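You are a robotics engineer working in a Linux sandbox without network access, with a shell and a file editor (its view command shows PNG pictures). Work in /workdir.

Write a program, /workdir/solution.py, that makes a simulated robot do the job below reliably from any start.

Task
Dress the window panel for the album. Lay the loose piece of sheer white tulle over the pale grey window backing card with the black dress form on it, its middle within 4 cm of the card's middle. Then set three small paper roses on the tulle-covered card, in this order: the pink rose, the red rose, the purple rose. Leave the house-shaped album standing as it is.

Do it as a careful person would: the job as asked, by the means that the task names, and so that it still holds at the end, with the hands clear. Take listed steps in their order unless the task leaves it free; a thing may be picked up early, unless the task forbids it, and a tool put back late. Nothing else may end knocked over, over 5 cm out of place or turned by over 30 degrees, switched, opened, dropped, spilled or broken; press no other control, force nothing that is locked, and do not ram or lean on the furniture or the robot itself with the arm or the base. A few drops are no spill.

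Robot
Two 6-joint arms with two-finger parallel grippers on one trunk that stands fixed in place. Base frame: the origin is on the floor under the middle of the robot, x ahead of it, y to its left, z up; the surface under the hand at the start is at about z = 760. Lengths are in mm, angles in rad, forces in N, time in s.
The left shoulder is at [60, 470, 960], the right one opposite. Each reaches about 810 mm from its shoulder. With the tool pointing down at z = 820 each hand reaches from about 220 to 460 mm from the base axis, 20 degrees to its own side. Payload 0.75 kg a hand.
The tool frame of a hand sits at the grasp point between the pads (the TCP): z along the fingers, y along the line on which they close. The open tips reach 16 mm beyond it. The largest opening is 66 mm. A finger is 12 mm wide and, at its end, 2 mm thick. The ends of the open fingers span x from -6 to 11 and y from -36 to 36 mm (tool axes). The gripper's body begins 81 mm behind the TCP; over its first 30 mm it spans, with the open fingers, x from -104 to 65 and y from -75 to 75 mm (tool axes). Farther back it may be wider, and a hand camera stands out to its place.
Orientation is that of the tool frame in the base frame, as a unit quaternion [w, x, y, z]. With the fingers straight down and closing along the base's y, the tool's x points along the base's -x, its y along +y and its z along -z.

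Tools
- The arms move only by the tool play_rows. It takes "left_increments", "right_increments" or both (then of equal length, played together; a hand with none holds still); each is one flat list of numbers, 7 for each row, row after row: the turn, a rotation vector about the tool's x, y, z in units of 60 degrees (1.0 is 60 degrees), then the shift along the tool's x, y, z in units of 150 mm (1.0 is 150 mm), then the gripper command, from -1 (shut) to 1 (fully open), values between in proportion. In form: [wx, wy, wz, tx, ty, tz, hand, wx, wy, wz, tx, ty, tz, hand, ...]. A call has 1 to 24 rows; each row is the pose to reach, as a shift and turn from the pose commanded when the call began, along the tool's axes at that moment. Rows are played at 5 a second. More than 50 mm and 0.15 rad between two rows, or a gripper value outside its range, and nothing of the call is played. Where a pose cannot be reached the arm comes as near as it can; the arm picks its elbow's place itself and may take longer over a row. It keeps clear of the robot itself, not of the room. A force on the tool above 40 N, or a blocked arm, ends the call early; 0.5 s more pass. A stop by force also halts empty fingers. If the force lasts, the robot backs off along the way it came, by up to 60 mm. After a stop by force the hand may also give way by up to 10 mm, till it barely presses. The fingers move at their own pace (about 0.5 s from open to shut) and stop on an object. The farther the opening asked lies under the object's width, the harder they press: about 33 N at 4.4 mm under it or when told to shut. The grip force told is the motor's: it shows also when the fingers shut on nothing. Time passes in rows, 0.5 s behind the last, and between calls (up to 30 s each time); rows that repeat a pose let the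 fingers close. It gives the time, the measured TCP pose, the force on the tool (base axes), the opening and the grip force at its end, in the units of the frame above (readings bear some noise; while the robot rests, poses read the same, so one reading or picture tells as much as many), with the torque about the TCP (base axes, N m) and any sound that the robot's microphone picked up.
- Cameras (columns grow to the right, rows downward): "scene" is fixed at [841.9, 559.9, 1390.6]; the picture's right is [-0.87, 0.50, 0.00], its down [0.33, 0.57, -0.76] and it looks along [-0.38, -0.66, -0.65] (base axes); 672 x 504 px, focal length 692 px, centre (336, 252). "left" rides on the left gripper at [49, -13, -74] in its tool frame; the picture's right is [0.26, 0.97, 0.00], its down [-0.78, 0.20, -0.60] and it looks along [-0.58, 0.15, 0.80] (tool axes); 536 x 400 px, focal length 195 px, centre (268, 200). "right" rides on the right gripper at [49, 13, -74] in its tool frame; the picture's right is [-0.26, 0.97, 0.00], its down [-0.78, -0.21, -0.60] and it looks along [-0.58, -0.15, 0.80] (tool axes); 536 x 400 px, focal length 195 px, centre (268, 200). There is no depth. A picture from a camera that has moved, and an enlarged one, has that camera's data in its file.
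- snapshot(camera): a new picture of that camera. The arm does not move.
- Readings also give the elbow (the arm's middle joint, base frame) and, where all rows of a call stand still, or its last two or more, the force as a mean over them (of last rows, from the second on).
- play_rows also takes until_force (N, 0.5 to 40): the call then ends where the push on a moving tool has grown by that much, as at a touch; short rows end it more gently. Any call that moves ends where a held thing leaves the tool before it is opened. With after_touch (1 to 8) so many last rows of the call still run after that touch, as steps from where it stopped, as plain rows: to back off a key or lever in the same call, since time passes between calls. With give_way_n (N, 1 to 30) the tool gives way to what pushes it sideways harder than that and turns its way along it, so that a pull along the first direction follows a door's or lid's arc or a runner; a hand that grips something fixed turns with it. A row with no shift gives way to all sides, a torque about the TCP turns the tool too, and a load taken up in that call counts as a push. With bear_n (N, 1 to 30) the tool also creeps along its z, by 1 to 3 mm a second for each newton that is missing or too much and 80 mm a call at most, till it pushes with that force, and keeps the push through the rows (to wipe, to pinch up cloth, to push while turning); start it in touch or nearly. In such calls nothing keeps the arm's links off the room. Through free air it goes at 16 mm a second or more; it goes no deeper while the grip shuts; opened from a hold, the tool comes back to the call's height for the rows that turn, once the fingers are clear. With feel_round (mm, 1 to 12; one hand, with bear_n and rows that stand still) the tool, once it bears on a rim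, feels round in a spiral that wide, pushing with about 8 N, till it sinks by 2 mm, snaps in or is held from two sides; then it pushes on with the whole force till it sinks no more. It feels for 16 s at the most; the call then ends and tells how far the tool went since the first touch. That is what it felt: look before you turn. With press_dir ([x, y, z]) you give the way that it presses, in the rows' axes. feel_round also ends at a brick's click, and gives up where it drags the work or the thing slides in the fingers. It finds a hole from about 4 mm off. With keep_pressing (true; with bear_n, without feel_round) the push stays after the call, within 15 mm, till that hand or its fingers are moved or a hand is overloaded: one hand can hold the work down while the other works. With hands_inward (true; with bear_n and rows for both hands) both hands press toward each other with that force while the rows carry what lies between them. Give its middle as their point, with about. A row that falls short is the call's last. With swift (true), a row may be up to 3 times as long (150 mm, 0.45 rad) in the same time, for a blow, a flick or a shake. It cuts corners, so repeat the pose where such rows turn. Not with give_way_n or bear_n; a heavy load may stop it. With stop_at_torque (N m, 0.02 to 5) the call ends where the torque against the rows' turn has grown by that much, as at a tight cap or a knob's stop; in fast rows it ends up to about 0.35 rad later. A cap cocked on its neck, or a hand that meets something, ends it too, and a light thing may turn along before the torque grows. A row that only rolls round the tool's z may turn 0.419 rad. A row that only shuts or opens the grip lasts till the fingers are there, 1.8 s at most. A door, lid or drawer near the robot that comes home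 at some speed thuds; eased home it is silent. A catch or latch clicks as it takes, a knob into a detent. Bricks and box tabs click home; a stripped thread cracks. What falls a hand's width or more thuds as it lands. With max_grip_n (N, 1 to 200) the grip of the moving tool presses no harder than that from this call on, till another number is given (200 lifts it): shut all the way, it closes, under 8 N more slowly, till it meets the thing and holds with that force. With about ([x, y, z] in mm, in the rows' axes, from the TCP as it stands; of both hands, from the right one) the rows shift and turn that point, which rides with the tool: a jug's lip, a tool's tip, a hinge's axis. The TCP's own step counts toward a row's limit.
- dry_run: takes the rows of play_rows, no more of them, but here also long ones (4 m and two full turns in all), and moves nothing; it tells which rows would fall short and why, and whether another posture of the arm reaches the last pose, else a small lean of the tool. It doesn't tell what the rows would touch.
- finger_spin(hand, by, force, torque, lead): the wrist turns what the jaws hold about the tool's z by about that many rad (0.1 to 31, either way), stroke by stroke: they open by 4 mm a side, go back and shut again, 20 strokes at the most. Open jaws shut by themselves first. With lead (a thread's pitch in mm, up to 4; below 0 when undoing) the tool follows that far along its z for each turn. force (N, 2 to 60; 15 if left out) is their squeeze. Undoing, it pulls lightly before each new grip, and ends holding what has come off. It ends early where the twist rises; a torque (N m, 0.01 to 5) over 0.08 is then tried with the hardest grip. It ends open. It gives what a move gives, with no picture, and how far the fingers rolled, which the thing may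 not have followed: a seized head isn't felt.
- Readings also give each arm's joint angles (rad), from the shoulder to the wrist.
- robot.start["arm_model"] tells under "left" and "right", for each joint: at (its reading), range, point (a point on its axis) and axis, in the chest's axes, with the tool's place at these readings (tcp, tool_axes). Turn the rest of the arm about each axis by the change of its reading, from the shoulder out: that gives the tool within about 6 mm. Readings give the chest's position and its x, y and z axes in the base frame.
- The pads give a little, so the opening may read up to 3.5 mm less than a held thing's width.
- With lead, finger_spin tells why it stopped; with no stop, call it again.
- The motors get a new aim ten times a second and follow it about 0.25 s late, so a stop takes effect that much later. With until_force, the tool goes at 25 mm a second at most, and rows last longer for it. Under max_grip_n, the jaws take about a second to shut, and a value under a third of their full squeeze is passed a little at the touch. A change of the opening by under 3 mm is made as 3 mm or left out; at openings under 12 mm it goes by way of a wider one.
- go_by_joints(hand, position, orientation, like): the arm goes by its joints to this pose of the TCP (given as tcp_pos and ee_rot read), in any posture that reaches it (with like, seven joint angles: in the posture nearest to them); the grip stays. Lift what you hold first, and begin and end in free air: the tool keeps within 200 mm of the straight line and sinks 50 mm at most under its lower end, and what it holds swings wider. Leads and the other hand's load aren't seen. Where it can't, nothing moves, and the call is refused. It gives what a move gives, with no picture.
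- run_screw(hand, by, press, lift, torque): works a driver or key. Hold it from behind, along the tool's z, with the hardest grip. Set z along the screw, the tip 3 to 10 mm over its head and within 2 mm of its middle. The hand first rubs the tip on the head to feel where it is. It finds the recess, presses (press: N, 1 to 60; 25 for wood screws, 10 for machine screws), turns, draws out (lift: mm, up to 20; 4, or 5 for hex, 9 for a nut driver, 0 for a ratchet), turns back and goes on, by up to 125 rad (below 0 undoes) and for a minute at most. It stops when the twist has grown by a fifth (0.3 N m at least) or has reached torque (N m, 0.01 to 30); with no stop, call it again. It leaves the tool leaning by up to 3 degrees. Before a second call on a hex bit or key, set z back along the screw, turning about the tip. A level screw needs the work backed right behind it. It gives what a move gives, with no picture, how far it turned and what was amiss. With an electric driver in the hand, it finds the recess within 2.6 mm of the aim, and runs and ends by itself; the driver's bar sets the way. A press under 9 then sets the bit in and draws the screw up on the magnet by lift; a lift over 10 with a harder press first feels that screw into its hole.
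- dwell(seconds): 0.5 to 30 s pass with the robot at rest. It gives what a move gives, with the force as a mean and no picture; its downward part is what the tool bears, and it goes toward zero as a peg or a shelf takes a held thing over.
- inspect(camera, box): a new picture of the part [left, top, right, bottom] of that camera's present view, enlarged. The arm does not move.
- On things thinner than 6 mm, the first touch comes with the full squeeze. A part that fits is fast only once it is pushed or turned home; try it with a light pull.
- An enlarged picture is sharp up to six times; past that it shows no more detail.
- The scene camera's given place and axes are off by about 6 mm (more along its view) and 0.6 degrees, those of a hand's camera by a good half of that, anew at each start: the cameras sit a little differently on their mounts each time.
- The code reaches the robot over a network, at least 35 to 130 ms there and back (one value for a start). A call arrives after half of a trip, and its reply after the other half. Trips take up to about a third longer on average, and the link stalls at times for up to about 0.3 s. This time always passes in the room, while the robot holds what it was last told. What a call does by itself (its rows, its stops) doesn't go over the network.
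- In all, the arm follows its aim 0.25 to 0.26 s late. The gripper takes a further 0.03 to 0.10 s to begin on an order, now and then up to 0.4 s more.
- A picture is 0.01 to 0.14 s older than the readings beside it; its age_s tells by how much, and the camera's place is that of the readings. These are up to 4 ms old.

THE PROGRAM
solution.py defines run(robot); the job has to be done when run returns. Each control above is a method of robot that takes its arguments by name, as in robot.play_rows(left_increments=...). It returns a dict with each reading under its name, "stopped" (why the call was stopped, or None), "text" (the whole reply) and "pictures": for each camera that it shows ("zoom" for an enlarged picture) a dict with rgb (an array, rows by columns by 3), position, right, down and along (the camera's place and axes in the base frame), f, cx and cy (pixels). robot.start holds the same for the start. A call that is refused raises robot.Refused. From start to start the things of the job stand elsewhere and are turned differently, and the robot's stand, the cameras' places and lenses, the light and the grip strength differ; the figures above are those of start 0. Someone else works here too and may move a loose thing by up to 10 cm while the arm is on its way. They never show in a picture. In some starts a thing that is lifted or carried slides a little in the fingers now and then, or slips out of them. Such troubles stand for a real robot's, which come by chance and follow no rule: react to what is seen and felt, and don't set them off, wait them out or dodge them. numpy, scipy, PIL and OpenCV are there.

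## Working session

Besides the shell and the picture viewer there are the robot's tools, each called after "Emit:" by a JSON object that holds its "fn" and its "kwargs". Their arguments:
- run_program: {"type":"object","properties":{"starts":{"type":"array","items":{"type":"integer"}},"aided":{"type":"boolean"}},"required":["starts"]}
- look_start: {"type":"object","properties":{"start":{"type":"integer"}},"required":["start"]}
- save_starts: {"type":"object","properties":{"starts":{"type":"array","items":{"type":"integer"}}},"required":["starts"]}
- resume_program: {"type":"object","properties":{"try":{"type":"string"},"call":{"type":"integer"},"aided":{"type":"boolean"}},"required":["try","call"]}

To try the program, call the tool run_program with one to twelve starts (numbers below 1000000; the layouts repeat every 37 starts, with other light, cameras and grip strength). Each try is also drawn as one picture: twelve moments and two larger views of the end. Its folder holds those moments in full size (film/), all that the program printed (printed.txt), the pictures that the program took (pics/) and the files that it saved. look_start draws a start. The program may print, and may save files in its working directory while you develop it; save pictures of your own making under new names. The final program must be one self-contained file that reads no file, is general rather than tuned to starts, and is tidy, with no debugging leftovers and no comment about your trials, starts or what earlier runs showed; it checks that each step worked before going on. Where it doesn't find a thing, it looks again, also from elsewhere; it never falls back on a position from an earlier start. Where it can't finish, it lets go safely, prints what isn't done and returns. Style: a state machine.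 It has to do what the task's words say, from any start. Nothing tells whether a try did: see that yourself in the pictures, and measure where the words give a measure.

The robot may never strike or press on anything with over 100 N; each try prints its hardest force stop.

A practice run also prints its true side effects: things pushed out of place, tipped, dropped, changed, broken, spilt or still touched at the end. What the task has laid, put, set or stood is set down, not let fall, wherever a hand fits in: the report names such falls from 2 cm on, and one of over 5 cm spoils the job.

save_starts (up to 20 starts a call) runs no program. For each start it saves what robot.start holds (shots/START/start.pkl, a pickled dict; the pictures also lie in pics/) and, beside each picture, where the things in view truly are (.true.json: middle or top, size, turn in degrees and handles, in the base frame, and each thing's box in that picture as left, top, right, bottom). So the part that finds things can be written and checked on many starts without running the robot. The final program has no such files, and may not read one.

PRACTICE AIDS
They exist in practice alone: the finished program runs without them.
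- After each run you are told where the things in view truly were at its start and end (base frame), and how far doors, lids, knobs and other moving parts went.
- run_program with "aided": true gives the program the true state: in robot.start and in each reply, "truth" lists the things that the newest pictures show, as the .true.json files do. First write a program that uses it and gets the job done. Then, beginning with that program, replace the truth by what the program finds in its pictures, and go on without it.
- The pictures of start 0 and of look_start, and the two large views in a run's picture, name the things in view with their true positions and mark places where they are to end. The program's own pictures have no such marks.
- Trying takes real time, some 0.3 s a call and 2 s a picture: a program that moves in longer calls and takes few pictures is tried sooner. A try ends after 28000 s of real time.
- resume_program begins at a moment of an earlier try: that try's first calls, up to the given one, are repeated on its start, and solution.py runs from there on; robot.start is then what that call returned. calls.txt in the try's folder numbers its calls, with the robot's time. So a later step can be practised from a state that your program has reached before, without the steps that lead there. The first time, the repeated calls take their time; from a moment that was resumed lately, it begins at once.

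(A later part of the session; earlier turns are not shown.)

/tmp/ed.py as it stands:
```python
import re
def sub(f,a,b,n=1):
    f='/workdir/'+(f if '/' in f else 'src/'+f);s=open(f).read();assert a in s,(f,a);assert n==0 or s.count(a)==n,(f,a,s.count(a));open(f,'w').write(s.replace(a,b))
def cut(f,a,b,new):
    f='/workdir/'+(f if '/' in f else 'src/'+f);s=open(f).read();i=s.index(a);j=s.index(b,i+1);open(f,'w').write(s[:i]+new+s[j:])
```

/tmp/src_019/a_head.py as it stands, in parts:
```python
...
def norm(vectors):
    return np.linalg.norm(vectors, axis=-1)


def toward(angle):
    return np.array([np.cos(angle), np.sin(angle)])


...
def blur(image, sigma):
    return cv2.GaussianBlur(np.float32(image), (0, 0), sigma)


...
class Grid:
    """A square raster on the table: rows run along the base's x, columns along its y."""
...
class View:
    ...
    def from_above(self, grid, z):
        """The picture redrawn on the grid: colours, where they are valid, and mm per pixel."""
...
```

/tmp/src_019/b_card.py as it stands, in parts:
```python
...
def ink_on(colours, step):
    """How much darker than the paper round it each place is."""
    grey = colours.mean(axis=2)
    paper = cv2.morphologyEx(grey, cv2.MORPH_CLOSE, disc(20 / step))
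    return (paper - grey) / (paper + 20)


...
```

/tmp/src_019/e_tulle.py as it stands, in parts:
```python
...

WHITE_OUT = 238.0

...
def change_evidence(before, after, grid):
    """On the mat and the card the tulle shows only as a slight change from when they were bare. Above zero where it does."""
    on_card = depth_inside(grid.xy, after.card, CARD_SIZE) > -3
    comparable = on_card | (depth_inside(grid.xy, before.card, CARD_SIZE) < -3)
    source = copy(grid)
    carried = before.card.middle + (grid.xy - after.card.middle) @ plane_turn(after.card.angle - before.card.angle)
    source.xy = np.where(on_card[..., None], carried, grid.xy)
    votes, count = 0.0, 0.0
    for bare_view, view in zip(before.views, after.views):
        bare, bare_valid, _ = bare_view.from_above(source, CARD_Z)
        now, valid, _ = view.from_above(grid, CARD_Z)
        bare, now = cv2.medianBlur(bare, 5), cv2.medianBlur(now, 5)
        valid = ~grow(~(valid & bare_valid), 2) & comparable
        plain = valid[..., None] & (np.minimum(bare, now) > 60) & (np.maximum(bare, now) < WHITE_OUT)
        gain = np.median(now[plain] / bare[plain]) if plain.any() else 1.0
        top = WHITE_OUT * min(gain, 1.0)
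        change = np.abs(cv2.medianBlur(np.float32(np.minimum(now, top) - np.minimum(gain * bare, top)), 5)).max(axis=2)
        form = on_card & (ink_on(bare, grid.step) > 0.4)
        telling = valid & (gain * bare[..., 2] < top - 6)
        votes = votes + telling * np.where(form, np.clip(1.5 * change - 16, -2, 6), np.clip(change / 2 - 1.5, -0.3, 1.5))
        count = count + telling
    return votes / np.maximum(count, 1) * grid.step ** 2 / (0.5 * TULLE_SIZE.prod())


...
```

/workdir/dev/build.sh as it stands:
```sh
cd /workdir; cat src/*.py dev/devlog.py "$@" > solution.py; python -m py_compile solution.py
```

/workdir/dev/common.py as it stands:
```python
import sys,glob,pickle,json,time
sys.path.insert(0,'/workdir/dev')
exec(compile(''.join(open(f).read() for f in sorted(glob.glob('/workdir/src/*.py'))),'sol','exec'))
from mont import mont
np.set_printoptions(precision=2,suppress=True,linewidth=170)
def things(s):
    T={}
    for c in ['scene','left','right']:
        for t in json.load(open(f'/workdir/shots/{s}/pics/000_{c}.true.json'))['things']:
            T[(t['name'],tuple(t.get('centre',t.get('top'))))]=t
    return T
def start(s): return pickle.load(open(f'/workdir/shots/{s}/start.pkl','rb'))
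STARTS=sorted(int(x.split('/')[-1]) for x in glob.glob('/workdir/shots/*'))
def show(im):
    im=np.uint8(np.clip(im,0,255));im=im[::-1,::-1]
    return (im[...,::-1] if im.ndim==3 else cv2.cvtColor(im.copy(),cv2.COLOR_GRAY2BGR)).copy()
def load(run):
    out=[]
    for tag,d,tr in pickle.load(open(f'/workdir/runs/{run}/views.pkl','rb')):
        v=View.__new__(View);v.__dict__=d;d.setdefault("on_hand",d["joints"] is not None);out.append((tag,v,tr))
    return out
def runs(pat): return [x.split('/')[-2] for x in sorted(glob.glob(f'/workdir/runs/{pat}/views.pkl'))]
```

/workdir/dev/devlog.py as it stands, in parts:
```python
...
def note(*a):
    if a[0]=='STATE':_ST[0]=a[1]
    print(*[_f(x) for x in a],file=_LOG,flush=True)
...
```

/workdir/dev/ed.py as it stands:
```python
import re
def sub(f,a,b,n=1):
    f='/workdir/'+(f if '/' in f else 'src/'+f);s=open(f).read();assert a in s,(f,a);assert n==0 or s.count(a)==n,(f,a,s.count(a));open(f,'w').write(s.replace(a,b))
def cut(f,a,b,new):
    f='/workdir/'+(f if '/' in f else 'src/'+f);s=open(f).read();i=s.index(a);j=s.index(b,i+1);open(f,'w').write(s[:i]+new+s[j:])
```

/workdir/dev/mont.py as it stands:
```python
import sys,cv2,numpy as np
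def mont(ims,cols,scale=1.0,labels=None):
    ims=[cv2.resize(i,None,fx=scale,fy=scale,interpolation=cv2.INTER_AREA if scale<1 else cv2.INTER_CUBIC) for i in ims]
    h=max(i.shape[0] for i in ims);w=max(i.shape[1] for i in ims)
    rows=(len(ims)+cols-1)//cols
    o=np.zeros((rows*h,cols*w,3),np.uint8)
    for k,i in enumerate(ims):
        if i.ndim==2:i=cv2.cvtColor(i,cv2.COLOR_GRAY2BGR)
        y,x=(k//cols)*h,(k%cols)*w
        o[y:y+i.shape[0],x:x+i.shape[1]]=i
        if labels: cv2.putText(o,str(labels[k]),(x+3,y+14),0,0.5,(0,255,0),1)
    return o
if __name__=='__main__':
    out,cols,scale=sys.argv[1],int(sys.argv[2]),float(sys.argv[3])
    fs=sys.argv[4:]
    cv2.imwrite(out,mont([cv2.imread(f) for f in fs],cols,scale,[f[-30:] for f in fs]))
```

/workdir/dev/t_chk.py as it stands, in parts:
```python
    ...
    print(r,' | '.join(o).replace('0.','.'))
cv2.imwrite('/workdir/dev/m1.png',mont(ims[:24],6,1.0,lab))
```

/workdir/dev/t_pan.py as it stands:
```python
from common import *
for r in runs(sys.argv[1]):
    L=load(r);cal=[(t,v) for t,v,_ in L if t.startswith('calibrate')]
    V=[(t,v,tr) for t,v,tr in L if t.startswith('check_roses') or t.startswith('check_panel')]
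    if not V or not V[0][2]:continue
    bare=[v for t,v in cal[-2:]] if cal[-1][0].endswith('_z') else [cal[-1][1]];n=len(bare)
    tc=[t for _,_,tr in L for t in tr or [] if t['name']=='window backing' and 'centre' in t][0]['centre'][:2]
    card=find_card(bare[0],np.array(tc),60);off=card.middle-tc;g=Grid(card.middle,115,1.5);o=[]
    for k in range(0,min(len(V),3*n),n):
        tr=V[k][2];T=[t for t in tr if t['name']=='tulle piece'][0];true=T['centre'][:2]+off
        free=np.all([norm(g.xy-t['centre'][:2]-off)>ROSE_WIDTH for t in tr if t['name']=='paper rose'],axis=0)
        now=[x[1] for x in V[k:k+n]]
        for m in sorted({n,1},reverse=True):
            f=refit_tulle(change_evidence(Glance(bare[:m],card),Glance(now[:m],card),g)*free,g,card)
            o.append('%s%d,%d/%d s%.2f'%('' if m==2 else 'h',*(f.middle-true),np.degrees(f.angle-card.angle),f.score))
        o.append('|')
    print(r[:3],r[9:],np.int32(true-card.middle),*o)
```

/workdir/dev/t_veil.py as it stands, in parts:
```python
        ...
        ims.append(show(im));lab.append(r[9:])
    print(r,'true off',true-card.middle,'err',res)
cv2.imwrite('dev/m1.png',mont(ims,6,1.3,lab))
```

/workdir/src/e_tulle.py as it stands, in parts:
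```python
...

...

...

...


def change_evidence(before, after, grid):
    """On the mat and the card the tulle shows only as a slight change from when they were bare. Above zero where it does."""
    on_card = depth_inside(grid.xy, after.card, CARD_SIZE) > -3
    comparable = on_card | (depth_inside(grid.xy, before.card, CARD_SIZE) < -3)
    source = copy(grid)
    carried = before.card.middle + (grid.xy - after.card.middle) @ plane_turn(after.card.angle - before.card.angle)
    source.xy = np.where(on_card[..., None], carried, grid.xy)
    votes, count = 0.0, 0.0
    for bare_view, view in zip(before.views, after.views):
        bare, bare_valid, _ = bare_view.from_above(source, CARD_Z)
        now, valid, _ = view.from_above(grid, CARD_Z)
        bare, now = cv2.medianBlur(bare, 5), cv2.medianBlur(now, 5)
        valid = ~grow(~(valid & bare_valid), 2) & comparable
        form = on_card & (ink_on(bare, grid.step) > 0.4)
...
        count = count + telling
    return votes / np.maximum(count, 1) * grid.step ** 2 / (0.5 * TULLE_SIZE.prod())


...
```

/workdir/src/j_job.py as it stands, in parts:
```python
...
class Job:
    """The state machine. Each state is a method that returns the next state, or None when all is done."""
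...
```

```bash
cd /workdir; cat > /tmp/e.py <<'E'
import sys;sys.path.insert(0,'/workdir/dev')
from ed import *
cut('e_tulle.py','        plain = valid','        count = count + telling','''        form = on_card & (ink_on(bare, grid.step) > 0.4)
        telling = valid & (bare[..., 2] < WHITE_OUT)
        change = np.abs(cv2.medianBlur(now - relit(bare, now, valid & ~on_card), 5)).max(axis=2)
        votes = votes + telling * np.where(form, np.clip(1.5 * change - 16, -3, 6), np.clip(change / 2 - 1.5, -0.3, 0.7))
''')
sub('e_tulle.py','def change_evidence','''def relit(before, now, sample):
    """The earlier colours in the present light: each level changes as most of its kind in the sample did."""
    channels = []
    for old, new in zip(np.moveaxis(before, -1, 0), np.moveaxis(now, -1, 0)):
        kinds = [(level, sample & (np.abs(old - level) < 4)) for level in range(60, 256, 4)]
        shifts = [(0, 0.0)] + [(level, np.median((new - old)[kind])) for level, kind in kinds if kind.mean() > 0.012]
        channels.append(old + np.interp(old, *zip(*shifts)))
    return np.float32(np.minimum(np.dstack(channels), 255))


def change_evidence''')
sub('e_tulle.py','WHITE_OUT = 238.0','WHITE_OUT = 228.0')
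E
python /tmp/e.py; python dev/t_pan.py '01[789]*'; python dev/t_veil.py '01[3789]*' | sed 's/\.0\b//g; s/true off//'
```

```text
017 13 [-1  5] -3,-3/-10 s1.41 h-3,-2/0 s0.77 | -2,-3/-10 s1.23 h2,-69/5 s0.99 | 1,-5/-14 s0.98 h1,-59/0 s0.99 |
017 5 [6 7] -5,-5/-3 s1.43 h-5,-5/-3 s1.35 | -6,-7/-8 s1.34 h-6,-7/16 s1.24 | -6,-7/-8 s1.17 h-6,-7/-8 s1.05 |
017 6 [-15   1] 0,-2/16 s1.57 h1,-2/21 s1.54 | 0,-2/16 s1.36 h0,-1/21 s1.36 | 0,-2/16 s1.22 h1,-2/21 s1.21 |
017 7 [-1  3] -5,3/-24 s1.61 h-26,-2/-14 s1.40 | 0,4/-24 s1.45 h-6,4/-29 s1.19 | -2,3/-24 s1.34 h-5,4/-24 s1.02 |
018 49 [6 0] -3,0/-5 s1.41 h-4,0/-5 s1.37 | -3,0/-5 s1.35 h-4,0/-5 s1.34 | -3,0/-5 s1.21 h-4,0/-5 s1.16 |
018 51 [-1  2] -6,4/-19 s1.61 h-9,2/-19 s1.51 | -6,4/-24 s1.43 h-9,2/-29 s1.39 | -3,2/-24 s0.89 h-5,2/-24 s0.82 |
018 57 [-3  2] -1,-2/-5 s1.60 h3,-1/0 s0.98 | -1,-2/-5 s1.44 h3,-2/0 s0.94 | 1,-2/-14 s1.21 h3,-2/-5 s0.90 |
018 61 [-21   0] -3,-6/-5 s1.43 h-1,0/0 s0.97 | -1,-3/-5 s1.30 h-1,-9/0 s0.94 | -1,1/0 s1.65 h0,6/0 s1.15 |
018 63 [12  1] -6,-3/-5 s1.14 h-12,0/10 s0.70 | -7,-2/-10 s0.92 h-12,-1/10 s0.54 | -6,-1/-5 s0.88 h-6,-2/5 s0.66 |
019 18 [ 2 10] h2,-8/0 s0.71 | h1,-8/0 s0.72 | h-2,-10/0 s0.68 |
019 45 [1 9] 5,-5/10 s1.55 h2,-4/10 s1.27 | 1,-6/10 s1.33 h-1,-4/10 s1.01 | 2,-6/5 s1.14 h-1,-6/5 s0.90 |
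019 48 [-4  2] -4,-4/0 s1.47 h-1,-4/10 s1.54 | 1,-3/10 s1.28 h1,-3/10 s1.35 | 1,-3/0 s1.12 h2,-3/5 s1.17 |
019 67 [ 78 -42] h-18,-34/35 s0.56 | h-21,-37/29 s0.46 | h-21,-36/35 s0.65 |
019 72 [-5  3] -1,-3/5 s1.58 h-1,0/10 s1.20 | -2,2/5 s1.39 h-2,5/10 s1.11 | -2,3/10 s1.18 h-2,7/14 s1.01 |
013_start14  [20. -3.] err [([-8, 0], 2.43), ([-8, 0], 1.78)]
013_start18  [19.  8.] err [([-19, -8], 1.33), ([-19, -8], 1.33)]
013_start5  [11.  4.] err [([-4, -4], 2.3), ([-5, -2], 2.12)]
017_start13  [-1.  5.] err [([-4, -5], 2.2), ([-0, -2], 1.33)]
017_start5  [5. 5.] err [([-5, -4], 2.39), ([-6, -0], 2.26)]
017_start6  [-17.  -1.] err [([-2, -2], 2.13), ([-1, -0], 2)]
017_start7  [-4.  3.] err [([-4, 4], 1.88), ([-12, 6], 1.53)]
018_start18  [-12.   7.] err [([12, -7], 0.77), ([12, -7], 0.77)]
018_start49  [6. 0.] err [([-3, 0], 2.11), ([-4, 0], 2.05)]
018_start51  [-2.  3.] err [([-8, 4], 1.76), ([-12, 4], 1.64)]
018_start57  [-6.  0.] err [([-8, -6], 1.84), ([-8, -10], 0.97)]
018_start61  [-9.  0.] err [([-8, -9], 1.79), ([-4, -10], 1.07)]
018_start63  [12.  1.] err [([-8, -4], 1.7), ([-12, -1], 1.09)]
019_start18  [-3.  1.] err [([3, -1], 1.35), ([3, -1], 1.35)]
019_start45  [-8.  2.] err [([0, -4], 1.88), ([4, -5], 1.49)]
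019_start48  [-6.  5.] err [([-4, -6], 1.86), ([0, -8], 1.83)]
019_start67  [-6.  2.] err [([3, -8], 2.12), ([3, -8], 2.12)]
019_start72  [-8.  1.] err [([-6, -6], 1.78), ([-1, -7], 1.27)]
```

```bash
cd /workdir; cat > /tmp/e.py <<'E'
import sys;sys.path.insert(0,'/workdir/dev')
from ed import *
sub('e_tulle.py','    return votes / np.maximum(count, 1) * grid.step','    return np.where(count > 0, votes / np.maximum(count, 1), 0.2 * on_card) * grid.step')
E
python /tmp/e.py; python dev/t_pan.py '01[79]*start[16][378]'; cat > dev/x2.py <<'E'

_plan=Job.plan_tulle;_N=Counter();_RNG=np.random.default_rng()
def _plan2(s,opening):
    take,lay=_plan(s,opening)
    if norm(s.tulle.middle-s.card.middle)>140:
        a=_RNG.uniform(0.5,4.5);d=_RNG.uniform(40,75)*toward(a);lay=lay._replace(place=lay.place+d);note('NB',d)
    return take,lay
Job.plan_tulle=_plan2
_chk=Job.check_panel
def check_panel(s):
    r=_chk(s);_N['c']+=1
    if _N['c']==2:s.tulle_is_laid=False;note('NB forced')
    return r
Job.check_panel=check_panel
E
sh dev/build.sh dev/x2.py
```

```text
017 13 [-1  5] -3,-3/-10 s1.41 h1,-5/0 s1.03 | -2,-3/-10 s1.23 h1,-5/0 s0.98 | 1,-5/-14 s0.98 h1,-38/5 s1.10 |
019 18 [ 2 10] h2,-8/0 s1.03 | h1,-8/0 s0.99 | h-2,-10/0 s0.90 |
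019 67 [ 78 -42] h-18,-34/35 s0.56 | h-21,-37/29 s0.46 | h-21,-36/35 s0.65 |
```

Emit:
{"fn": "run_program", "kwargs": {"starts": [40,41,46,47], "aided": true}}

```text
start 40: the program ran to its end; ended at 328 s after 225 calls; force stops 0; side effects: none; picture: runs/024_start40/film.png
truly, at the start (base frame, mm): tulle piece middle [304.0, 17.0, 763.0], its own corners [[258.0, 71.0, 760.0], [266.0, -36.0, 760.0], [348.0, -36.0, 760.0], [340.0, 71.0, 760.0]], 100% lying open; window backing top [467.0, 22.0, 763.0], turned -92.0 degrees; paper rose middle [472.0, 304.0, 764.0], turned -159.0 degrees; paper rose middle [607.0, 309.0, 764.0], turned -89.0 degrees; paper rose middle [406.0, 295.0, 764.0], turned 49.0 degrees; mini album middle [632.0, -172.0, 866.0], turned 58.0 degrees; window backing middle [467.0, 22.0, 762.0], turned -90.0 degrees; large tulle bow middle [634.0, -237.0, 956.0], its own corners [[673.0, -193.0, 946.0], [629.0, -248.0, 978.0], [622.0, -263.0, 923.0], [601.0, -278.0, 932.0]], 33% lying open; craft mat top [527.0, -68.0, 761.0], turned -90.0 degrees; dotted album page middle [630.0, -172.0, 850.0], turned to 2.8 degrees (shut 0.0, open 255.0); flowered album page middle [643.0, -184.0, 850.0], turned to 9.6 degrees (shut 0.0, open 255.0); striped album page middle [645.0, -190.0, 847.0], turned to 8.5 degrees (shut 0.0, open 255.0); small tulle bow middle [692.0, -167.0, 969.0], its own corners [[684.0, -191.0, 995.0], [695.0, -173.0, 999.0], [711.0, -154.0, 994.0], [677.0, -198.0, 987.0]], 23% lying open; album cover middle [671.0, -207.0, 860.0], turned to 24.8 degrees (shut 0.0, open 255.0); card tag middle [758.0, 230.0, 761.0], turned -92.0 degrees; card tag middle [762.0, 155.0, 761.0], turned -87.0 degrees
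truly, at the end (base frame, mm): tulle piece middle [445.0, 41.0, 767.0], its own corners [[415.0, 105.0, 762.0], [396.0, -1.0, 762.0], [472.0, -21.0, 772.0], [493.0, 81.0, 763.0]], 100% lying open; window backing top [474.0, 16.0, 763.0], turned -99.0 degrees; paper rose middle [453.0, 61.0, 770.0], turned 173.0 degrees; paper rose middle [477.0, 58.0, 770.0], turned -89.0 degrees; paper rose middle [458.0, 32.0, 777.0], turned 115.0 degrees; mini album middle [632.0, -172.0, 866.0], turned 58.0 degrees; large tulle bow middle [635.0, -237.0, 956.0], its own corners [[673.0, -193.0, 946.0], [629.0, -249.0, 978.0], [622.0, -263.0, 923.0], [601.0, -279.0, 932.0]], 34% lying open
truly, parts that move: dotted album page turns from 0 (shut) to 255 (open) degrees: 2.8 at the start, 2.4 to 2.8 on the way, 2.4 at the end; flowered album page turns from 0 (shut) to 255 (open) degrees: 9.6 at the start, 9.5 to 9.6 on the way, 9.5 at the end; striped album page turns from 0 (shut) to 255 (open) degrees: 8.5 at the start, 8.1 to 8.5 on the way, 8.1 at the end; album cover turns from 0 (shut) to 255 (open) degrees: 24.8 at the start, 24.8 to 25 on the way, 25 at the end; small tulle bow knot turns from 0 (shut) to 188 (open) degrees: -0.1 at the start, -0.1 to -0.1 on the way, -0.1 at the end; desk lamp head turns from 0 (shut) to 50 (open) degrees: 0 at the start, 0 to 0 on the way, 0 at the end; large tulle bow knot turns from 0 (shut) to 188 (open) degrees: -0.1 at the start, -0.1 to -0.1 on the way, -0.1 at the end

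start 41: the program ran to its end; ended at 382 s after 253 calls; force stops 0; side effects: none; picture: runs/024_start41/film.png
truly, at the start (base frame, mm): tulle piece middle [304.0, 17.0, 763.0], its own corners [[258.0, 71.0, 760.0], [266.0, -36.0, 760.0], [348.0, -36.0, 760.0], [340.0, 71.0, 760.0]], 100% lying open; window backing top [467.0, 22.0, 763.0], turned -92.0 degrees; paper rose middle [388.0, 286.0, 764.0], turned 136.0 degrees; paper rose middle [573.0, 373.0, 764.0], turned -46.0 degrees; paper rose middle [296.0, 250.0, 764.0], turned -98.0 degrees; mini album middle [630.0, -195.0, 866.0], turned 53.0 degrees; large tulle bow knot middle [623.0, -251.0, 954.0], turned to -0.2 degrees (shut 0.0, open 188.0); large tulle bow middle [627.0, -260.0, 956.0], its own corners [[669.0, -219.0, 946.0], [621.0, -271.0, 978.0], [613.0, -285.0, 923.0], [590.0, -298.0, 932.0]], 32% lying open; window backing middle [467.0, 22.0, 762.0], turned -90.0 degrees; craft mat top [527.0, -68.0, 761.0], turned -90.0 degrees; dotted album page middle [628.0, -195.0, 850.0], turned to 2.7 degrees (shut 0.0, open 255.0); flowered album page middle [640.0, -207.0, 850.0], turned to 9.6 degrees (shut 0.0, open 255.0); striped album page middle [642.0, -214.0, 847.0], turned to 8.4 degrees (shut 0.0, open 255.0); small tulle bow knot middle [688.0, -192.0, 954.0], turned to -0.1 degrees (shut 0.0, open 188.0); small tulle bow middle [690.0, -195.0, 969.0], its own corners [[681.0, -218.0, 995.0], [693.0, -201.0, 999.0], [710.0, -184.0, 994.0], [673.0, -225.0, 987.0]], 24% lying open; album cover middle [666.0, -233.0, 860.0], turned to 24.8 degrees (shut 0.0, open 255.0)
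truly, at the end (base frame, mm): tulle piece middle [468.0, 34.0, 769.0], its own corners [[427.0, 89.0, 766.0], [434.0, -19.0, 763.0], [515.0, -14.0, 763.0], [491.0, 78.0, 791.0]], 94% lying open; window backing top [473.0, 28.0, 763.0], turned -90.0 degrees; paper rose middle [455.0, 55.0, 768.0], turned -129.0 degrees; paper rose middle [460.0, 18.0, 768.0], turned -81.0 degrees; paper rose middle [467.0, -6.0, 768.0], turned 4.0 degrees; mini album middle [630.0, -195.0, 866.0], turned 53.0 degrees; large tulle bow middle [627.0, -260.0, 956.0], its own corners [[669.0, -219.0, 946.0], [621.0, -271.0, 977.0], [613.0, -285.0, 923.0], [590.0, -298.0, 932.0]], 32% lying open
truly, parts that move: large tulle bow knot turns from 0 (shut) to 188 (open) degrees: -0.2 at the start, -0.2 to -0.2 on the way, -0.2 at the end; dotted album page turns from 0 (shut) to 255 (open) degrees: 2.7 at the start, 2.4 to 2.7 on the way, 2.4 at the end; flowered album page turns from 0 (shut) to 255 (open) degrees: 9.6 at the start, 9.5 to 9.6 on the way, 9.5 at the end; striped album page turns from 0 (shut) to 255 (open) degrees: 8.4 at the start, 8.1 to 8.4 on the way, 8.1 at the end; small tulle bow knot turns from 0 (shut) to 188 (open) degrees: -0.1 at the start, -0.1 to -0.1 on the way, -0.1 at the end; album cover turns from 0 (shut) to 255 (open) degrees: 24.8 at the start, 24.8 to 25 on the way, 25 at the end; desk lamp head turns from 0 (shut) to 50 (open) degrees: 0 at the start, 0 to 0 on the way, 0 at the end

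start 46: the program ran to its end; ended at 569 s after 401 calls; force stops 0; side effects: none; picture: runs/024_start46/film.png
truly, at the start (base frame, mm): tulle piece middle [304.0, 17.0, 763.0], its own corners [[258.0, 71.0, 760.0], [266.0, -36.0, 760.0], [348.0, -36.0, 760.0], [340.0, 71.0, 760.0]], 100% lying open; window backing top [467.0, 22.0, 763.0], turned -92.0 degrees; paper rose middle [387.0, 241.0, 764.0], turned 34.0 degrees; paper rose middle [568.0, 312.0, 764.0], turned -27.0 degrees; paper rose middle [287.0, 333.0, 764.0], turned -87.0 degrees; mini album middle [557.0, -236.0, 866.0], turned -148.0 degrees; small tulle bow middle [501.0, -215.0, 969.0], its own corners [[518.0, -196.0, 995.0], [501.0, -208.0, 999.0], [478.0, -217.0, 994.0], [528.0, -193.0, 987.0]], 24% lying open; small tulle bow knot middle [502.0, -219.0, 954.0], turned to -0.1 degrees (shut 0.0, open 188.0); album cover middle [537.0, -187.0, 860.0], turned to 24.8 degrees (shut 0.0, open 255.0); large tulle bow knot middle [583.0, -187.0, 954.0], turned to -0.2 degrees (shut 0.0, open 188.0); large tulle bow middle [583.0, -177.0, 956.0], its own corners [[529.0, -199.0, 946.0], [593.0, -169.0, 978.0], [605.0, -158.0, 923.0], [631.0, -154.0, 932.0]], 33% lying open; flowered album page middle [552.0, -221.0, 850.0], turned to 9.6 degrees (shut 0.0, open 255.0); striped album page middle [553.0, -215.0, 847.0], turned to 8.4 degrees (shut 0.0, open 255.0); dotted album page middle [559.0, -237.0, 850.0], turned to 2.8 degrees (shut 0.0, open 255.0); window backing middle [467.0, 22.0, 762.0], turned -90.0 degrees; card tag middle [593.0, -196.0, 825.0], turned -159.0 degrees
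truly, at the end (base frame, mm): tulle piece middle [439.0, -36.0, 774.0], its own corners [[430.0, 29.0, 766.0], [391.0, -69.0, 762.0], [452.0, -100.0, 765.0], [482.0, 0.0, 775.0]], 81% lying open; window backing top [467.0, 21.0, 763.0], turned -92.0 degrees; paper rose middle [387.0, 239.0, 764.0], turned 72.0 degrees; paper rose middle [566.0, 313.0, 764.0], turned -53.0 degrees; paper rose middle [287.0, 333.0, 764.0], turned -87.0 degrees; mini album middle [557.0, -236.0, 866.0], turned -148.0 degrees; small tulle bow middle [500.0, -214.0, 969.0], its own corners [[518.0, -196.0, 995.0], [500.0, -207.0, 998.0], [478.0, -217.0, 994.0], [528.0, -192.0, 987.0]], 24% lying open; dotted album page middle [559.0, -237.0, 850.0], turned to 2.4 degrees (shut 0.0, open 255.0); flowered album page middle [552.0, -221.0, 850.0], turned to 9.5 degrees (shut 0.0, open 255.0); large tulle bow knot middle [583.0, -186.0, 954.0], turned to -0.2 degrees (shut 0.0, open 188.0); striped album page middle [553.0, -215.0, 847.0], turned to 8.0 degrees (shut 0.0, open 255.0); album cover middle [537.0, -187.0, 860.0], turned to 25.1 degrees (shut 0.0, open 255.0); large tulle bow middle [583.0, -177.0, 956.0], its own corners [[529.0, -199.0, 946.0], [593.0, -169.0, 977.0], [605.0, -158.0, 923.0], [631.0, -154.0, 932.0]], 33% lying open; card tag middle [593.0, -196.0, 825.0], turned -159.0 degrees
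truly, parts that move: small tulle bow knot turns from 0 (shut) to 188 (open) degrees: -0.1 at the start, -0.1 to -0.1 on the way, -0.1 at the end; album cover turns from 0 (shut) to 255 (open) degrees: 24.8 at the start, 24.8 to 25.1 on the way, 25.1 at the end; large tulle bow knot turns from 0 (shut) to 188 (open) degrees: -0.2 at the start, -0.2 to -0.2 on the way, -0.2 at the end; flowered album page turns from 0 (shut) to 255 (open) degrees: 9.6 at the start, 9.5 to 9.6 on the way, 9.5 at the end; striped album page turns from 0 (shut) to 255 (open) degrees: 8.4 at the start, 8 to 8.4 on the way, 8 at the end; dotted album page turns from 0 (shut) to 255 (open) degrees: 2.8 at the start, 2.4 to 2.8 on the way, 2.4 at the end; desk lamp head turns from 0 (shut) to 50 (open) degrees: 0 at the start, 0 to 0 on the way, 0 at the end
Not done: lay the tulle, set the pink rose, set the red rose, set the purple rose (the step 'locate tulle' keeps failing).

start 47: the program ran to its end; ended at 453 s after 331 calls; force stops 0; side effects: none; picture: runs/024_start47/film.png
truly, at the start (base frame, mm): tulle piece middle [304.0, -33.0, 763.0], its own corners [[258.0, 21.0, 760.0], [266.0, -86.0, 760.0], [348.0, -86.0, 760.0], [340.0, 21.0, 760.0]], 100% lying open; window backing top [467.0, -28.0, 763.0], turned -92.0 degrees; paper rose middle [466.0, 258.0, 764.0], turned -175.0 degrees; paper rose middle [660.0, 227.0, 764.0], turned -10.0 degrees; paper rose middle [411.0, 258.0, 764.0], turned 81.0 degrees; mini album middle [553.0, -286.0, 866.0], turned -138.0 degrees; small tulle bow middle [494.0, -275.0, 969.0], its own corners [[508.0, -254.0, 995.0], [493.0, -268.0, 999.0], [473.0, -282.0, 994.0], [517.0, -248.0, 987.0]], 22% lying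 open; small tulle bow knot middle [496.0, -279.0, 954.0], turned to -0.1 degrees (shut 0.0, open 188.0); album cover middle [525.0, -242.0, 860.0], turned to 24.8 degrees (shut 0.0, open 255.0); large tulle bow knot middle [570.0, -232.0, 954.0], turned to -0.1 degrees (shut 0.0, open 188.0); large tulle bow middle [568.0, -223.0, 956.0], its own corners [[520.0, -255.0, 946.0], [576.0, -213.0, 978.0], [586.0, -201.0, 924.0], [611.0, -191.0, 932.0]], 32% lying open; striped album page middle [545.0, -265.0, 847.0], turned to 8.5 degrees (shut 0.0, open 255.0); flowered album page middle [546.0, -272.0, 850.0], turned to 9.6 degrees (shut 0.0, open 255.0); dotted album page middle [555.0, -287.0, 850.0], turned to 2.7 degrees (shut 0.0, open 255.0); card tag middle [581.0, -240.0, 825.0], turned -148.0 degrees; craft mat top [527.0, -118.0, 761.0], turned -90.0 degrees
truly, at the end (base frame, mm): tulle piece middle [469.0, -13.0, 769.0], its own corners [[433.0, 45.0, 765.0], [431.0, -56.0, 771.0], [500.0, -73.0, 763.0], [508.0, 31.0, 774.0]], 89% lying open; window backing top [467.0, -29.0, 763.0], turned -92.0 degrees; paper rose middle [472.0, 5.0, 771.0], turned 119.0 degrees; paper rose middle [477.0, -31.0, 771.0], turned -52.0 degrees; paper rose middle [492.0, -72.0, 769.0], turned 169.0 degrees; mini album middle [553.0, -286.0, 866.0], turned -138.0 degrees; small tulle bow middle [494.0, -275.0, 969.0], its own corners [[508.0, -254.0, 995.0], [493.0, -268.0, 998.0], [472.0, -282.0, 994.0], [516.0, -248.0, 987.0]], 23% lying open; large tulle bow knot middle [570.0, -232.0, 954.0], turned to -0.1 degrees (shut 0.0, open 188.0); dotted album page middle [555.0, -287.0, 850.0], turned to 2.3 degrees (shut 0.0, open 255.0); flowered album page middle [546.0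, -272.0, 850.0], turned to 9.5 degrees (shut 0.0, open 255.0); album cover middle [524.0, -241.0, 860.0], turned to 25.1 degrees (shut 0.0, open 255.0); striped album page middle [545.0, -266.0, 847.0], turned to 8.0 degrees (shut 0.0, open 255.0); large tulle bow middle [568.0, -223.0, 956.0], its own corners [[519.0, -255.0, 946.0], [576.0, -213.0, 978.0], [586.0, -200.0, 923.0], [611.0, -191.0, 932.0]], 32% lying open; card tag middle [582.0, -240.0, 825.0], turned -148.0 degrees
truly, parts that move: small tulle bow knot turns from 0 (shut) to 188 (open) degrees: -0.1 at the start, -0.1 to -0.1 on the way, -0.1 at the end; album cover turns from 0 (shut) to 255 (open) degrees: 24.8 at the start, 24.8 to 25.1 on the way, 25.1 at the end; large tulle bow knot turns from 0 (shut) to 188 (open) degrees: -0.1 at the start, -0.1 to -0.1 on the way, -0.1 at the end; striped album page turns from 0 (shut) to 255 (open) degrees: 8.5 at the start, 8 to 8.5 on the way, 8 at the end; flowered album page turns from 0 (shut) to 255 (open) degrees: 9.6 at the start, 9.5 to 9.6 on the way, 9.5 at the end; dotted album page turns from 0 (shut) to 255 (open) degrees: 2.7 at the start, 2.3 to 2.7 on the way, 2.3 at the end; desk lamp head turns from 0 (shut) to 50 (open) degrees: 0 at the start, 0 to 0 on the way, 0 at the end
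```

```bash
cd /workdir; python dev/brief.py '024*'; cat > dev/tl.py <<'E'
import sys,glob,re
for f in sorted(glob.glob(f'/workdir/runs/{sys.argv[1]}/log.txt')):
    print(f.split('/')[-2]);last='';shown='';prev=''
    for l in open(f):
        w=l.split()
        if w[0]=='TRUE' and w[1]=='tulle':
            last=l.strip()[11:].split(';')[0].replace(', ',',')+' '+' '.join(r.replace(', ',',') for r in re.findall(r'rose (\[.*?\]/\d+)',l) if abs(eval(r.split('/')[0])[1])<120)
        if w[0]=='mv':prev=l.strip()[3:].split(' err')[0].replace(', ',',')
        if w[0]=='pinch':print('   pinch',prev,w[1])
        if w[0]=='release':print('   rel',prev,last)
        if w[0]=='tulle':
            e=eval(re.search(r'\[\[.*?\].*?\]',l).group(0));print('  ',last,'<- seen %d,%d/%d s%.1f'%(*e[0],e[1]*57.3,e[2]))
E
python dev/tl.py '024*4[067]'
```

```text
024_start40  LA CAL t7/-47 (459 T) t9/-47 ST LT (s0.69 d162) PT NB [-46.6, 44.7] (1.8 z759.78) LAY LT (s0.83 d65) PT (1.8 z762.11) LAY LT (s1.57 d13) SORT ? ?  PICK g19.2 SET r773.18 CHK (s1.33 d15)  PICK g18.9 SET r772.22 CHK (s1.32 d14) NB forced  PICK g18.9 SET r760.76 CHK (s1.23 d19)  PICK g19.2 SET r772.7 CHK (s1.11 d19)  PICK g18.9 SET r772.51 CHK (s0.93 d19)  | maxerr [4, 4, 5]  

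024_start41  LA CAL t2/-48 (461 T) t2/-48 ST LT (s0.78 d164) PT NB [-32.1, -60.2] (0.0 z761.15) LT (s0.76 d162) PT NB [-48.3, -53.4] (1.9 z761.5) LAY LT (s1.15 d79) PT (1.7 z763.65) LAY LT (s1.37 d16) SORT ? ?  PICK g19.5 SET r771.94 CHK (s1.43 d16)  PICK g18.9 SET r772.06 CHK (s1.49 d13) NB forced  PICK g19.3 SET r760.93 CHK (s1.69 d12)  PICK g18.9 SET r771.82 CHK (s1.35 d12)  PICK g19.3 SET r771.97 CHK (s1.01 d12)  | maxerr [4, 4, 6]  

024_start46  LA CAL t25/-47 (453 T) t26/-47 ST LT (s0.63 d164) PT NB [0.4, 42.7] (0.0 z760.65) LT (s0.63 d155) PT NB [6.7, 61.8] (0.0 z760.7) LT (s0.66 d155) PT NB [18.9, 37.3] (0.0 z760.6) LT (s0.45 d155) ST LT (s0.36 d324) ST LT (s0.37 d353) ST LT (s0.53 d137) PT (0.0 z760.83) LT (s0.62 d155) PT NB [-27.6, 42.7] (1.6 z760.63) LAY LT (s1.2 d49) PT (1.6 z763.5) LAY LT (s1.9 d19) SORT ? ?  PICK g18.7 SET r773.03 CHK (s1.77 d19)  PICK g18.9 SET r771.57 CHK (s1.61 d13) NB forced  PICK g19.0 SET r760.34 CHK (s2.11 d14)  PICK g19.0 SET r772.33 CHK (s1.47 d68)  PICK g18.7 SET r760.97 CHK (s1.25 d67)  PICK g18.8 SET r761.39 CHK (s1.26 d73)  LT | maxerr [6, 6, 6] Not done: lay the tulle, set the pink rose, set the red rose, set the purple rose (the step 'locate tulle' keeps failing). 

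024_start47  LA CAL t6/-50 (436 T) t9/-50 ST LT (s0.7 d164) PT NB [33.5, 58.9] (1.7 z762.23) LAY LT (s0.7 d46) PT (0.0 z764.34) LT (s0.55 d44) PT (0.0 z765.75) LT (s0.49 d43) PT (0.0 z764.88) LT (s0.48 d43) PT (0.0 z764.63) LT (s0.7 d44) PT (1.7 z764.61) LAY LT (s2.05 d3) SORT ? ? ? ? ?  PICK g19.0 SET r769.98 CHK (s1.93 d3)  PICK PICK PICK g19.4 SET r770.55 CHK (s1.49 d3) NB forced  PICK g19.0 SET r761.63 CHK (s1.98 d3)  PICK g18.7 SET r772.35 CHK (s1.43 d3)  PICK g18.7 SET r772.14 CHK (s1.17 d3)  | maxerr [4, 3, 8]  

024_start40
   [304,17,763] top 766 open 10 rot 4  <- seen 298,20/5 s0.7
   pinch [314.4,19.9,755.0] [-85.0,23.0] 1.8
   [412,70,772] top 786 open 0.94 rot 2  <- seen 408,63/0 s0.8
   pinch [423.6,62.6,756.5] [-90.0,23.0] 1.8
   [456,35,770] top 784 open 0.94 rot -7  <- seen 457,27/-29 s1.6
   rel [468.0,53.7,777.8] [-47.6,23.0] [455,36,769] top 788 open 0.95 rot -7 [470,56,778]/2
   [455,36,770] top 788 open 0.94 rot -7 [460,65,774]/90 <- seen 457,28/-29 s1.3
   rel [451.2,27.9,772.4] [-47.6,23.0] [454,37,768] top 783 open 10 rot -7 [457,61,773]/64 [457,28,776]/1
   [457,40,768] top 779 open 0.95 rot -5 [462,61,772]/35 [455,31,772]/32 <- seen 461,31/-25 s1.3
   rel [603.5,309.9,758.5] [-16.6,23.0] [445,40,767] top 776 open 10 rot -11 [453,61,770]/19
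   [445,40,767] top 776 open 10 rot -11 [453,61,770]/19 <- seen 454,31/-40 s1.2
   rel [472.9,54.4,775.3] [-47.6,23.0] [445,40,767] top 776 open 10 rot -11 [453,61,770]/19 [475,59,777]/1
   [445,41,767] top 778 open 10 rot -10 [453,61,770]/20 [477,58,770]/23 <- seen 454,31/-45 s1.1
   rel [453.5,30.6,772.0] [-67.6,27.0] [445,41,767] top 777 open 10 rot -11 [453,61,770]/20 [477,58,770]/23 [459,32,777]/0
   [445,41,767] top 777 open 10 rot -11 [453,61,770]/20 [477,58,770]/23 [458,32,777]/1 <- seen 454,31/-45 s0.9
024_start46
   [304,17,763] top 766 open 10 rot 4  <- seen 305,21/5 s0.6
   pinch [319.5,20.5,755.0] [-85.0,23.0] 0.0
   [315,23,763] top 766 open 10 rot 5  <- seen 314,25/0 s0.6
   pinch [328.4,23.9,755.0] [-90.0,23.0] 0.0
   [315,32,763] top 766 open 10 rot 1  <- seen 314,34/0 s0.7
   pinch [326.6,33.7,755.0] [-90.0,23.0] 0.0
   [330,37,763] top 767 open 10 rot 5  <- seen 314,39/0 s0.5
   [330,37,763] top 767 open 10 rot 5  <- seen 274,-235/0 s0.4
   [330,37,763] top 767 open 10 rot 5  <- seen 761,225/84 s0.4
   [330,37,763] top 767 open 10 rot 5  <- seen 332,39/0 s0.5
   pinch [342.1,38.8,757.5] [-90.0,23.0] 0.0
   [317,40,763] top 766 open 10 rot 1  <- seen 314,43/0 s0.6
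   pinch [320.8,43.5,755.0] [-90.0,23.0] 1.6
   [441,67,774] top 790 open 0.83 rot -8  <- seen 441,66/-14 s1.2
   pinch [447.7,64.3,759.0] [-105.0,23.0] 1.6
   [465,20,776] top 797 open 0.79 rot -12  <- seen 453,12/-9 s1.9
   rel [455.7,49.3,773.8] [-47.3,23.0] [468,19,776] top 795 open 0.79 rot -16 [455,46,778]/5
   [469,20,776] top 795 open 0.79 rot -19 [453,47,770]/24 <- seen 455,10/-14 s1.8
   rel [452.4,17.6,772.0] [-57.3,23.0] [470,18,775] top 795 open 0.82 rot -21 [454,46,770]/20 [453,16,775]/1
   [475,21,774] top 798 open 0.84 rot -13 [455,47,770]/17 [455,15,769]/8 <- seen 472,10/-9 s1.6
   rel [569.4,313.9,759.5] [-17.1,23.0] [474,19,775] top 794 open 0.82 rot -10 [451,42,769]/12
   [474,19,775] top 794 open 0.82 rot -10 [451,42,769]/12 <- seen 472,10/-9 s2.1
   rel [453.2,14.7,772.0] [-47.3,23.0] [446,-36,775] top 798 open 0.82 rot -18 [424,-11,769]/13 [449,17,777]/0
   [445,-36,775] top 795 open 0.82 rot -17 [424,-11,769]/12 [440,22,770]/4 <- seen 435,-36/-14 s1.5
   rel [569.4,313.3,762.0] [-17.1,23.0] [441,-30,774] top 793 open 0.82 rot -23 [424,-1,769]/10
   [441,-30,774] top 793 open 0.82 rot -23 [424,-1,769]/10 <- seen 436,-33/-14 s1.2
   rel [388.2,241.8,761.0] [-34.7,15.0] [439,-36,774] top 795 open 0.81 rot -19 
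   [439,-36,774] top 795 open 0.81 rot -19  <- seen 434,-39/-25 s1.3
024_start47
   [304,-33,763] top 766 open 10 rot 4  <- seen 305,-27/5 s0.7
   pinch [320.4,-26.2,757.5] [-85.0,27.0] 1.7
   [497,29,771] top 787 open 0.92 rot 13  <- seen 476,24/-5 s0.7
   pinch [460.8,27.2,756.5] [-95.0,27.0] 0.0
   [506,18,771] top 788 open 0.93 rot -20  <- seen 475,21/-5 s0.6
   pinch [461.6,22.3,761.5] [-95.0,27.0] 0.0
   [517,17,771] top 788 open 0.95 rot -19  <- seen 475,21/-5 s0.5
   pinch [463.9,21.7,761.5] [-95.0,27.0] 0.0
   [513,16,771] top 788 open 0.94 rot -22  <- seen 475,21/-5 s0.5
   pinch [467.0,21.1,761.5] [-95.0,27.0] 0.0
   [484,28,768] top 782 open 10 rot -1  <- seen 475,21/-5 s0.7
   pinch [468.5,20.1,761.5] [-95.0,27.0] 1.7
   [481,-15,773] top 785 open 0.85 rot 3  <- seen 471,-21/0 s2.0
   rel [487.2,3.9,772.8] [-50.0,23.0] [478,-14,770] top 785 open 0.91 rot 3 [483,2,773]/10
   [474,-16,770] top 786 open 0.89 rot 4 [475,3,772]/31 <- seen 472,-20/0 s1.9
   rel [487.2,-24.6,771.5] [-50.0,27.0] [473,-15,770] top 783 open 0.91 rot 3 [475,3,771]/29 [487,-30,773]/0
   [469,-17,770] top 784 open 0.89 rot -0 [472,2,771]/29 [484,-32,772]/13 <- seen 472,-20/0 s1.5
   rel [584.8,171.2,761.8] [-29.7,27.0] [472,-12,770] top 786 open 0.89 rot 1 [474,7,772]/30
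   [472,-12,770] top 786 open 0.89 rot 1 [474,7,772]/30 <- seen 472,-20/-5 s2.0
   rel [486.8,-25.3,772.9] [-50.0,27.0] [472,-12,770] top 785 open 0.89 rot -0 [475,7,771]/29 [482,-29,773]/1
   [469,-13,770] top 784 open 0.89 rot -3 [472,5,771]/27 [478,-31,772]/1 <- seen 472,-20/0 s1.4
   rel [488.5,-58.8,767.4] [-50.0,31.0] [469,-13,770] top 784 open 0.89 rot -3 [472,5,771]/27 [478,-31,772]/1 [491,-72,775]/2
   [469,-13,769] top 783 open 0.89 rot -3 [472,5,771]/26 [477,-31,771]/4 [492,-72,769]/10 <- seen 472,-20/0 s1.2
```

```bash
cd /workdir/dev; python - <<'E'
from common import *
ims=[]
for r in ['018_start49','017_start5','024_start46']:
    L=load(r)
    T=[t for _,_,tr in L for t in tr or [] if t['name']=='tulle piece'][0]
    V=[v for t,v,tr in L if t=='locate_tulle_z']
    g=Grid(T['centre'],72,0.4);A=V[0].from_above(g,763)[0];m=A.reshape(-1,3).mean(0)
    ims.append(show((A-m)*4+128))
for r in ['018_start49','017_start5','018_start57']:
    L=load(r);cal=[v for t,v,_ in L if t.startswith('calibrate')][-1];V=[v for t,v,tr in L if t=='locate_tulle_z']
    tc=[t for _,_,tr in L for t in tr or [] if t['name']=='window backing' and 'centre' in t][0]['centre'][:2]
    g=Grid(tc,72,0.4);A=cal.from_above(g,763)[0];B=V[1].from_above(g,763)[0];B*=np.median(A)/np.median(B)
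    ims.append(show(blur(B-A,1)*7+128))
cv2.imwrite('/workdir/dev/m1.png',mont(ims,3,1.0,['']*len(ims)))
print(T)
E
```

```text
{'name': 'tulle piece', 'centre': [304.0, 17.0, 763.0], 'corners': [[348.0, -36.0, 760.0], [340.0, 71.0, 760.0], [258.0, 71.0, 760.0], [266.0, -36.0, 760.0]], 'top_z': 766.0, 'own_corners': [[258.0, 71.0, 760.0], [266.0, -36.0, 760.0], [348.0, -36.0, 760.0], [340.0, 71.0, 760.0]], 'lies_open': 1.0}
```

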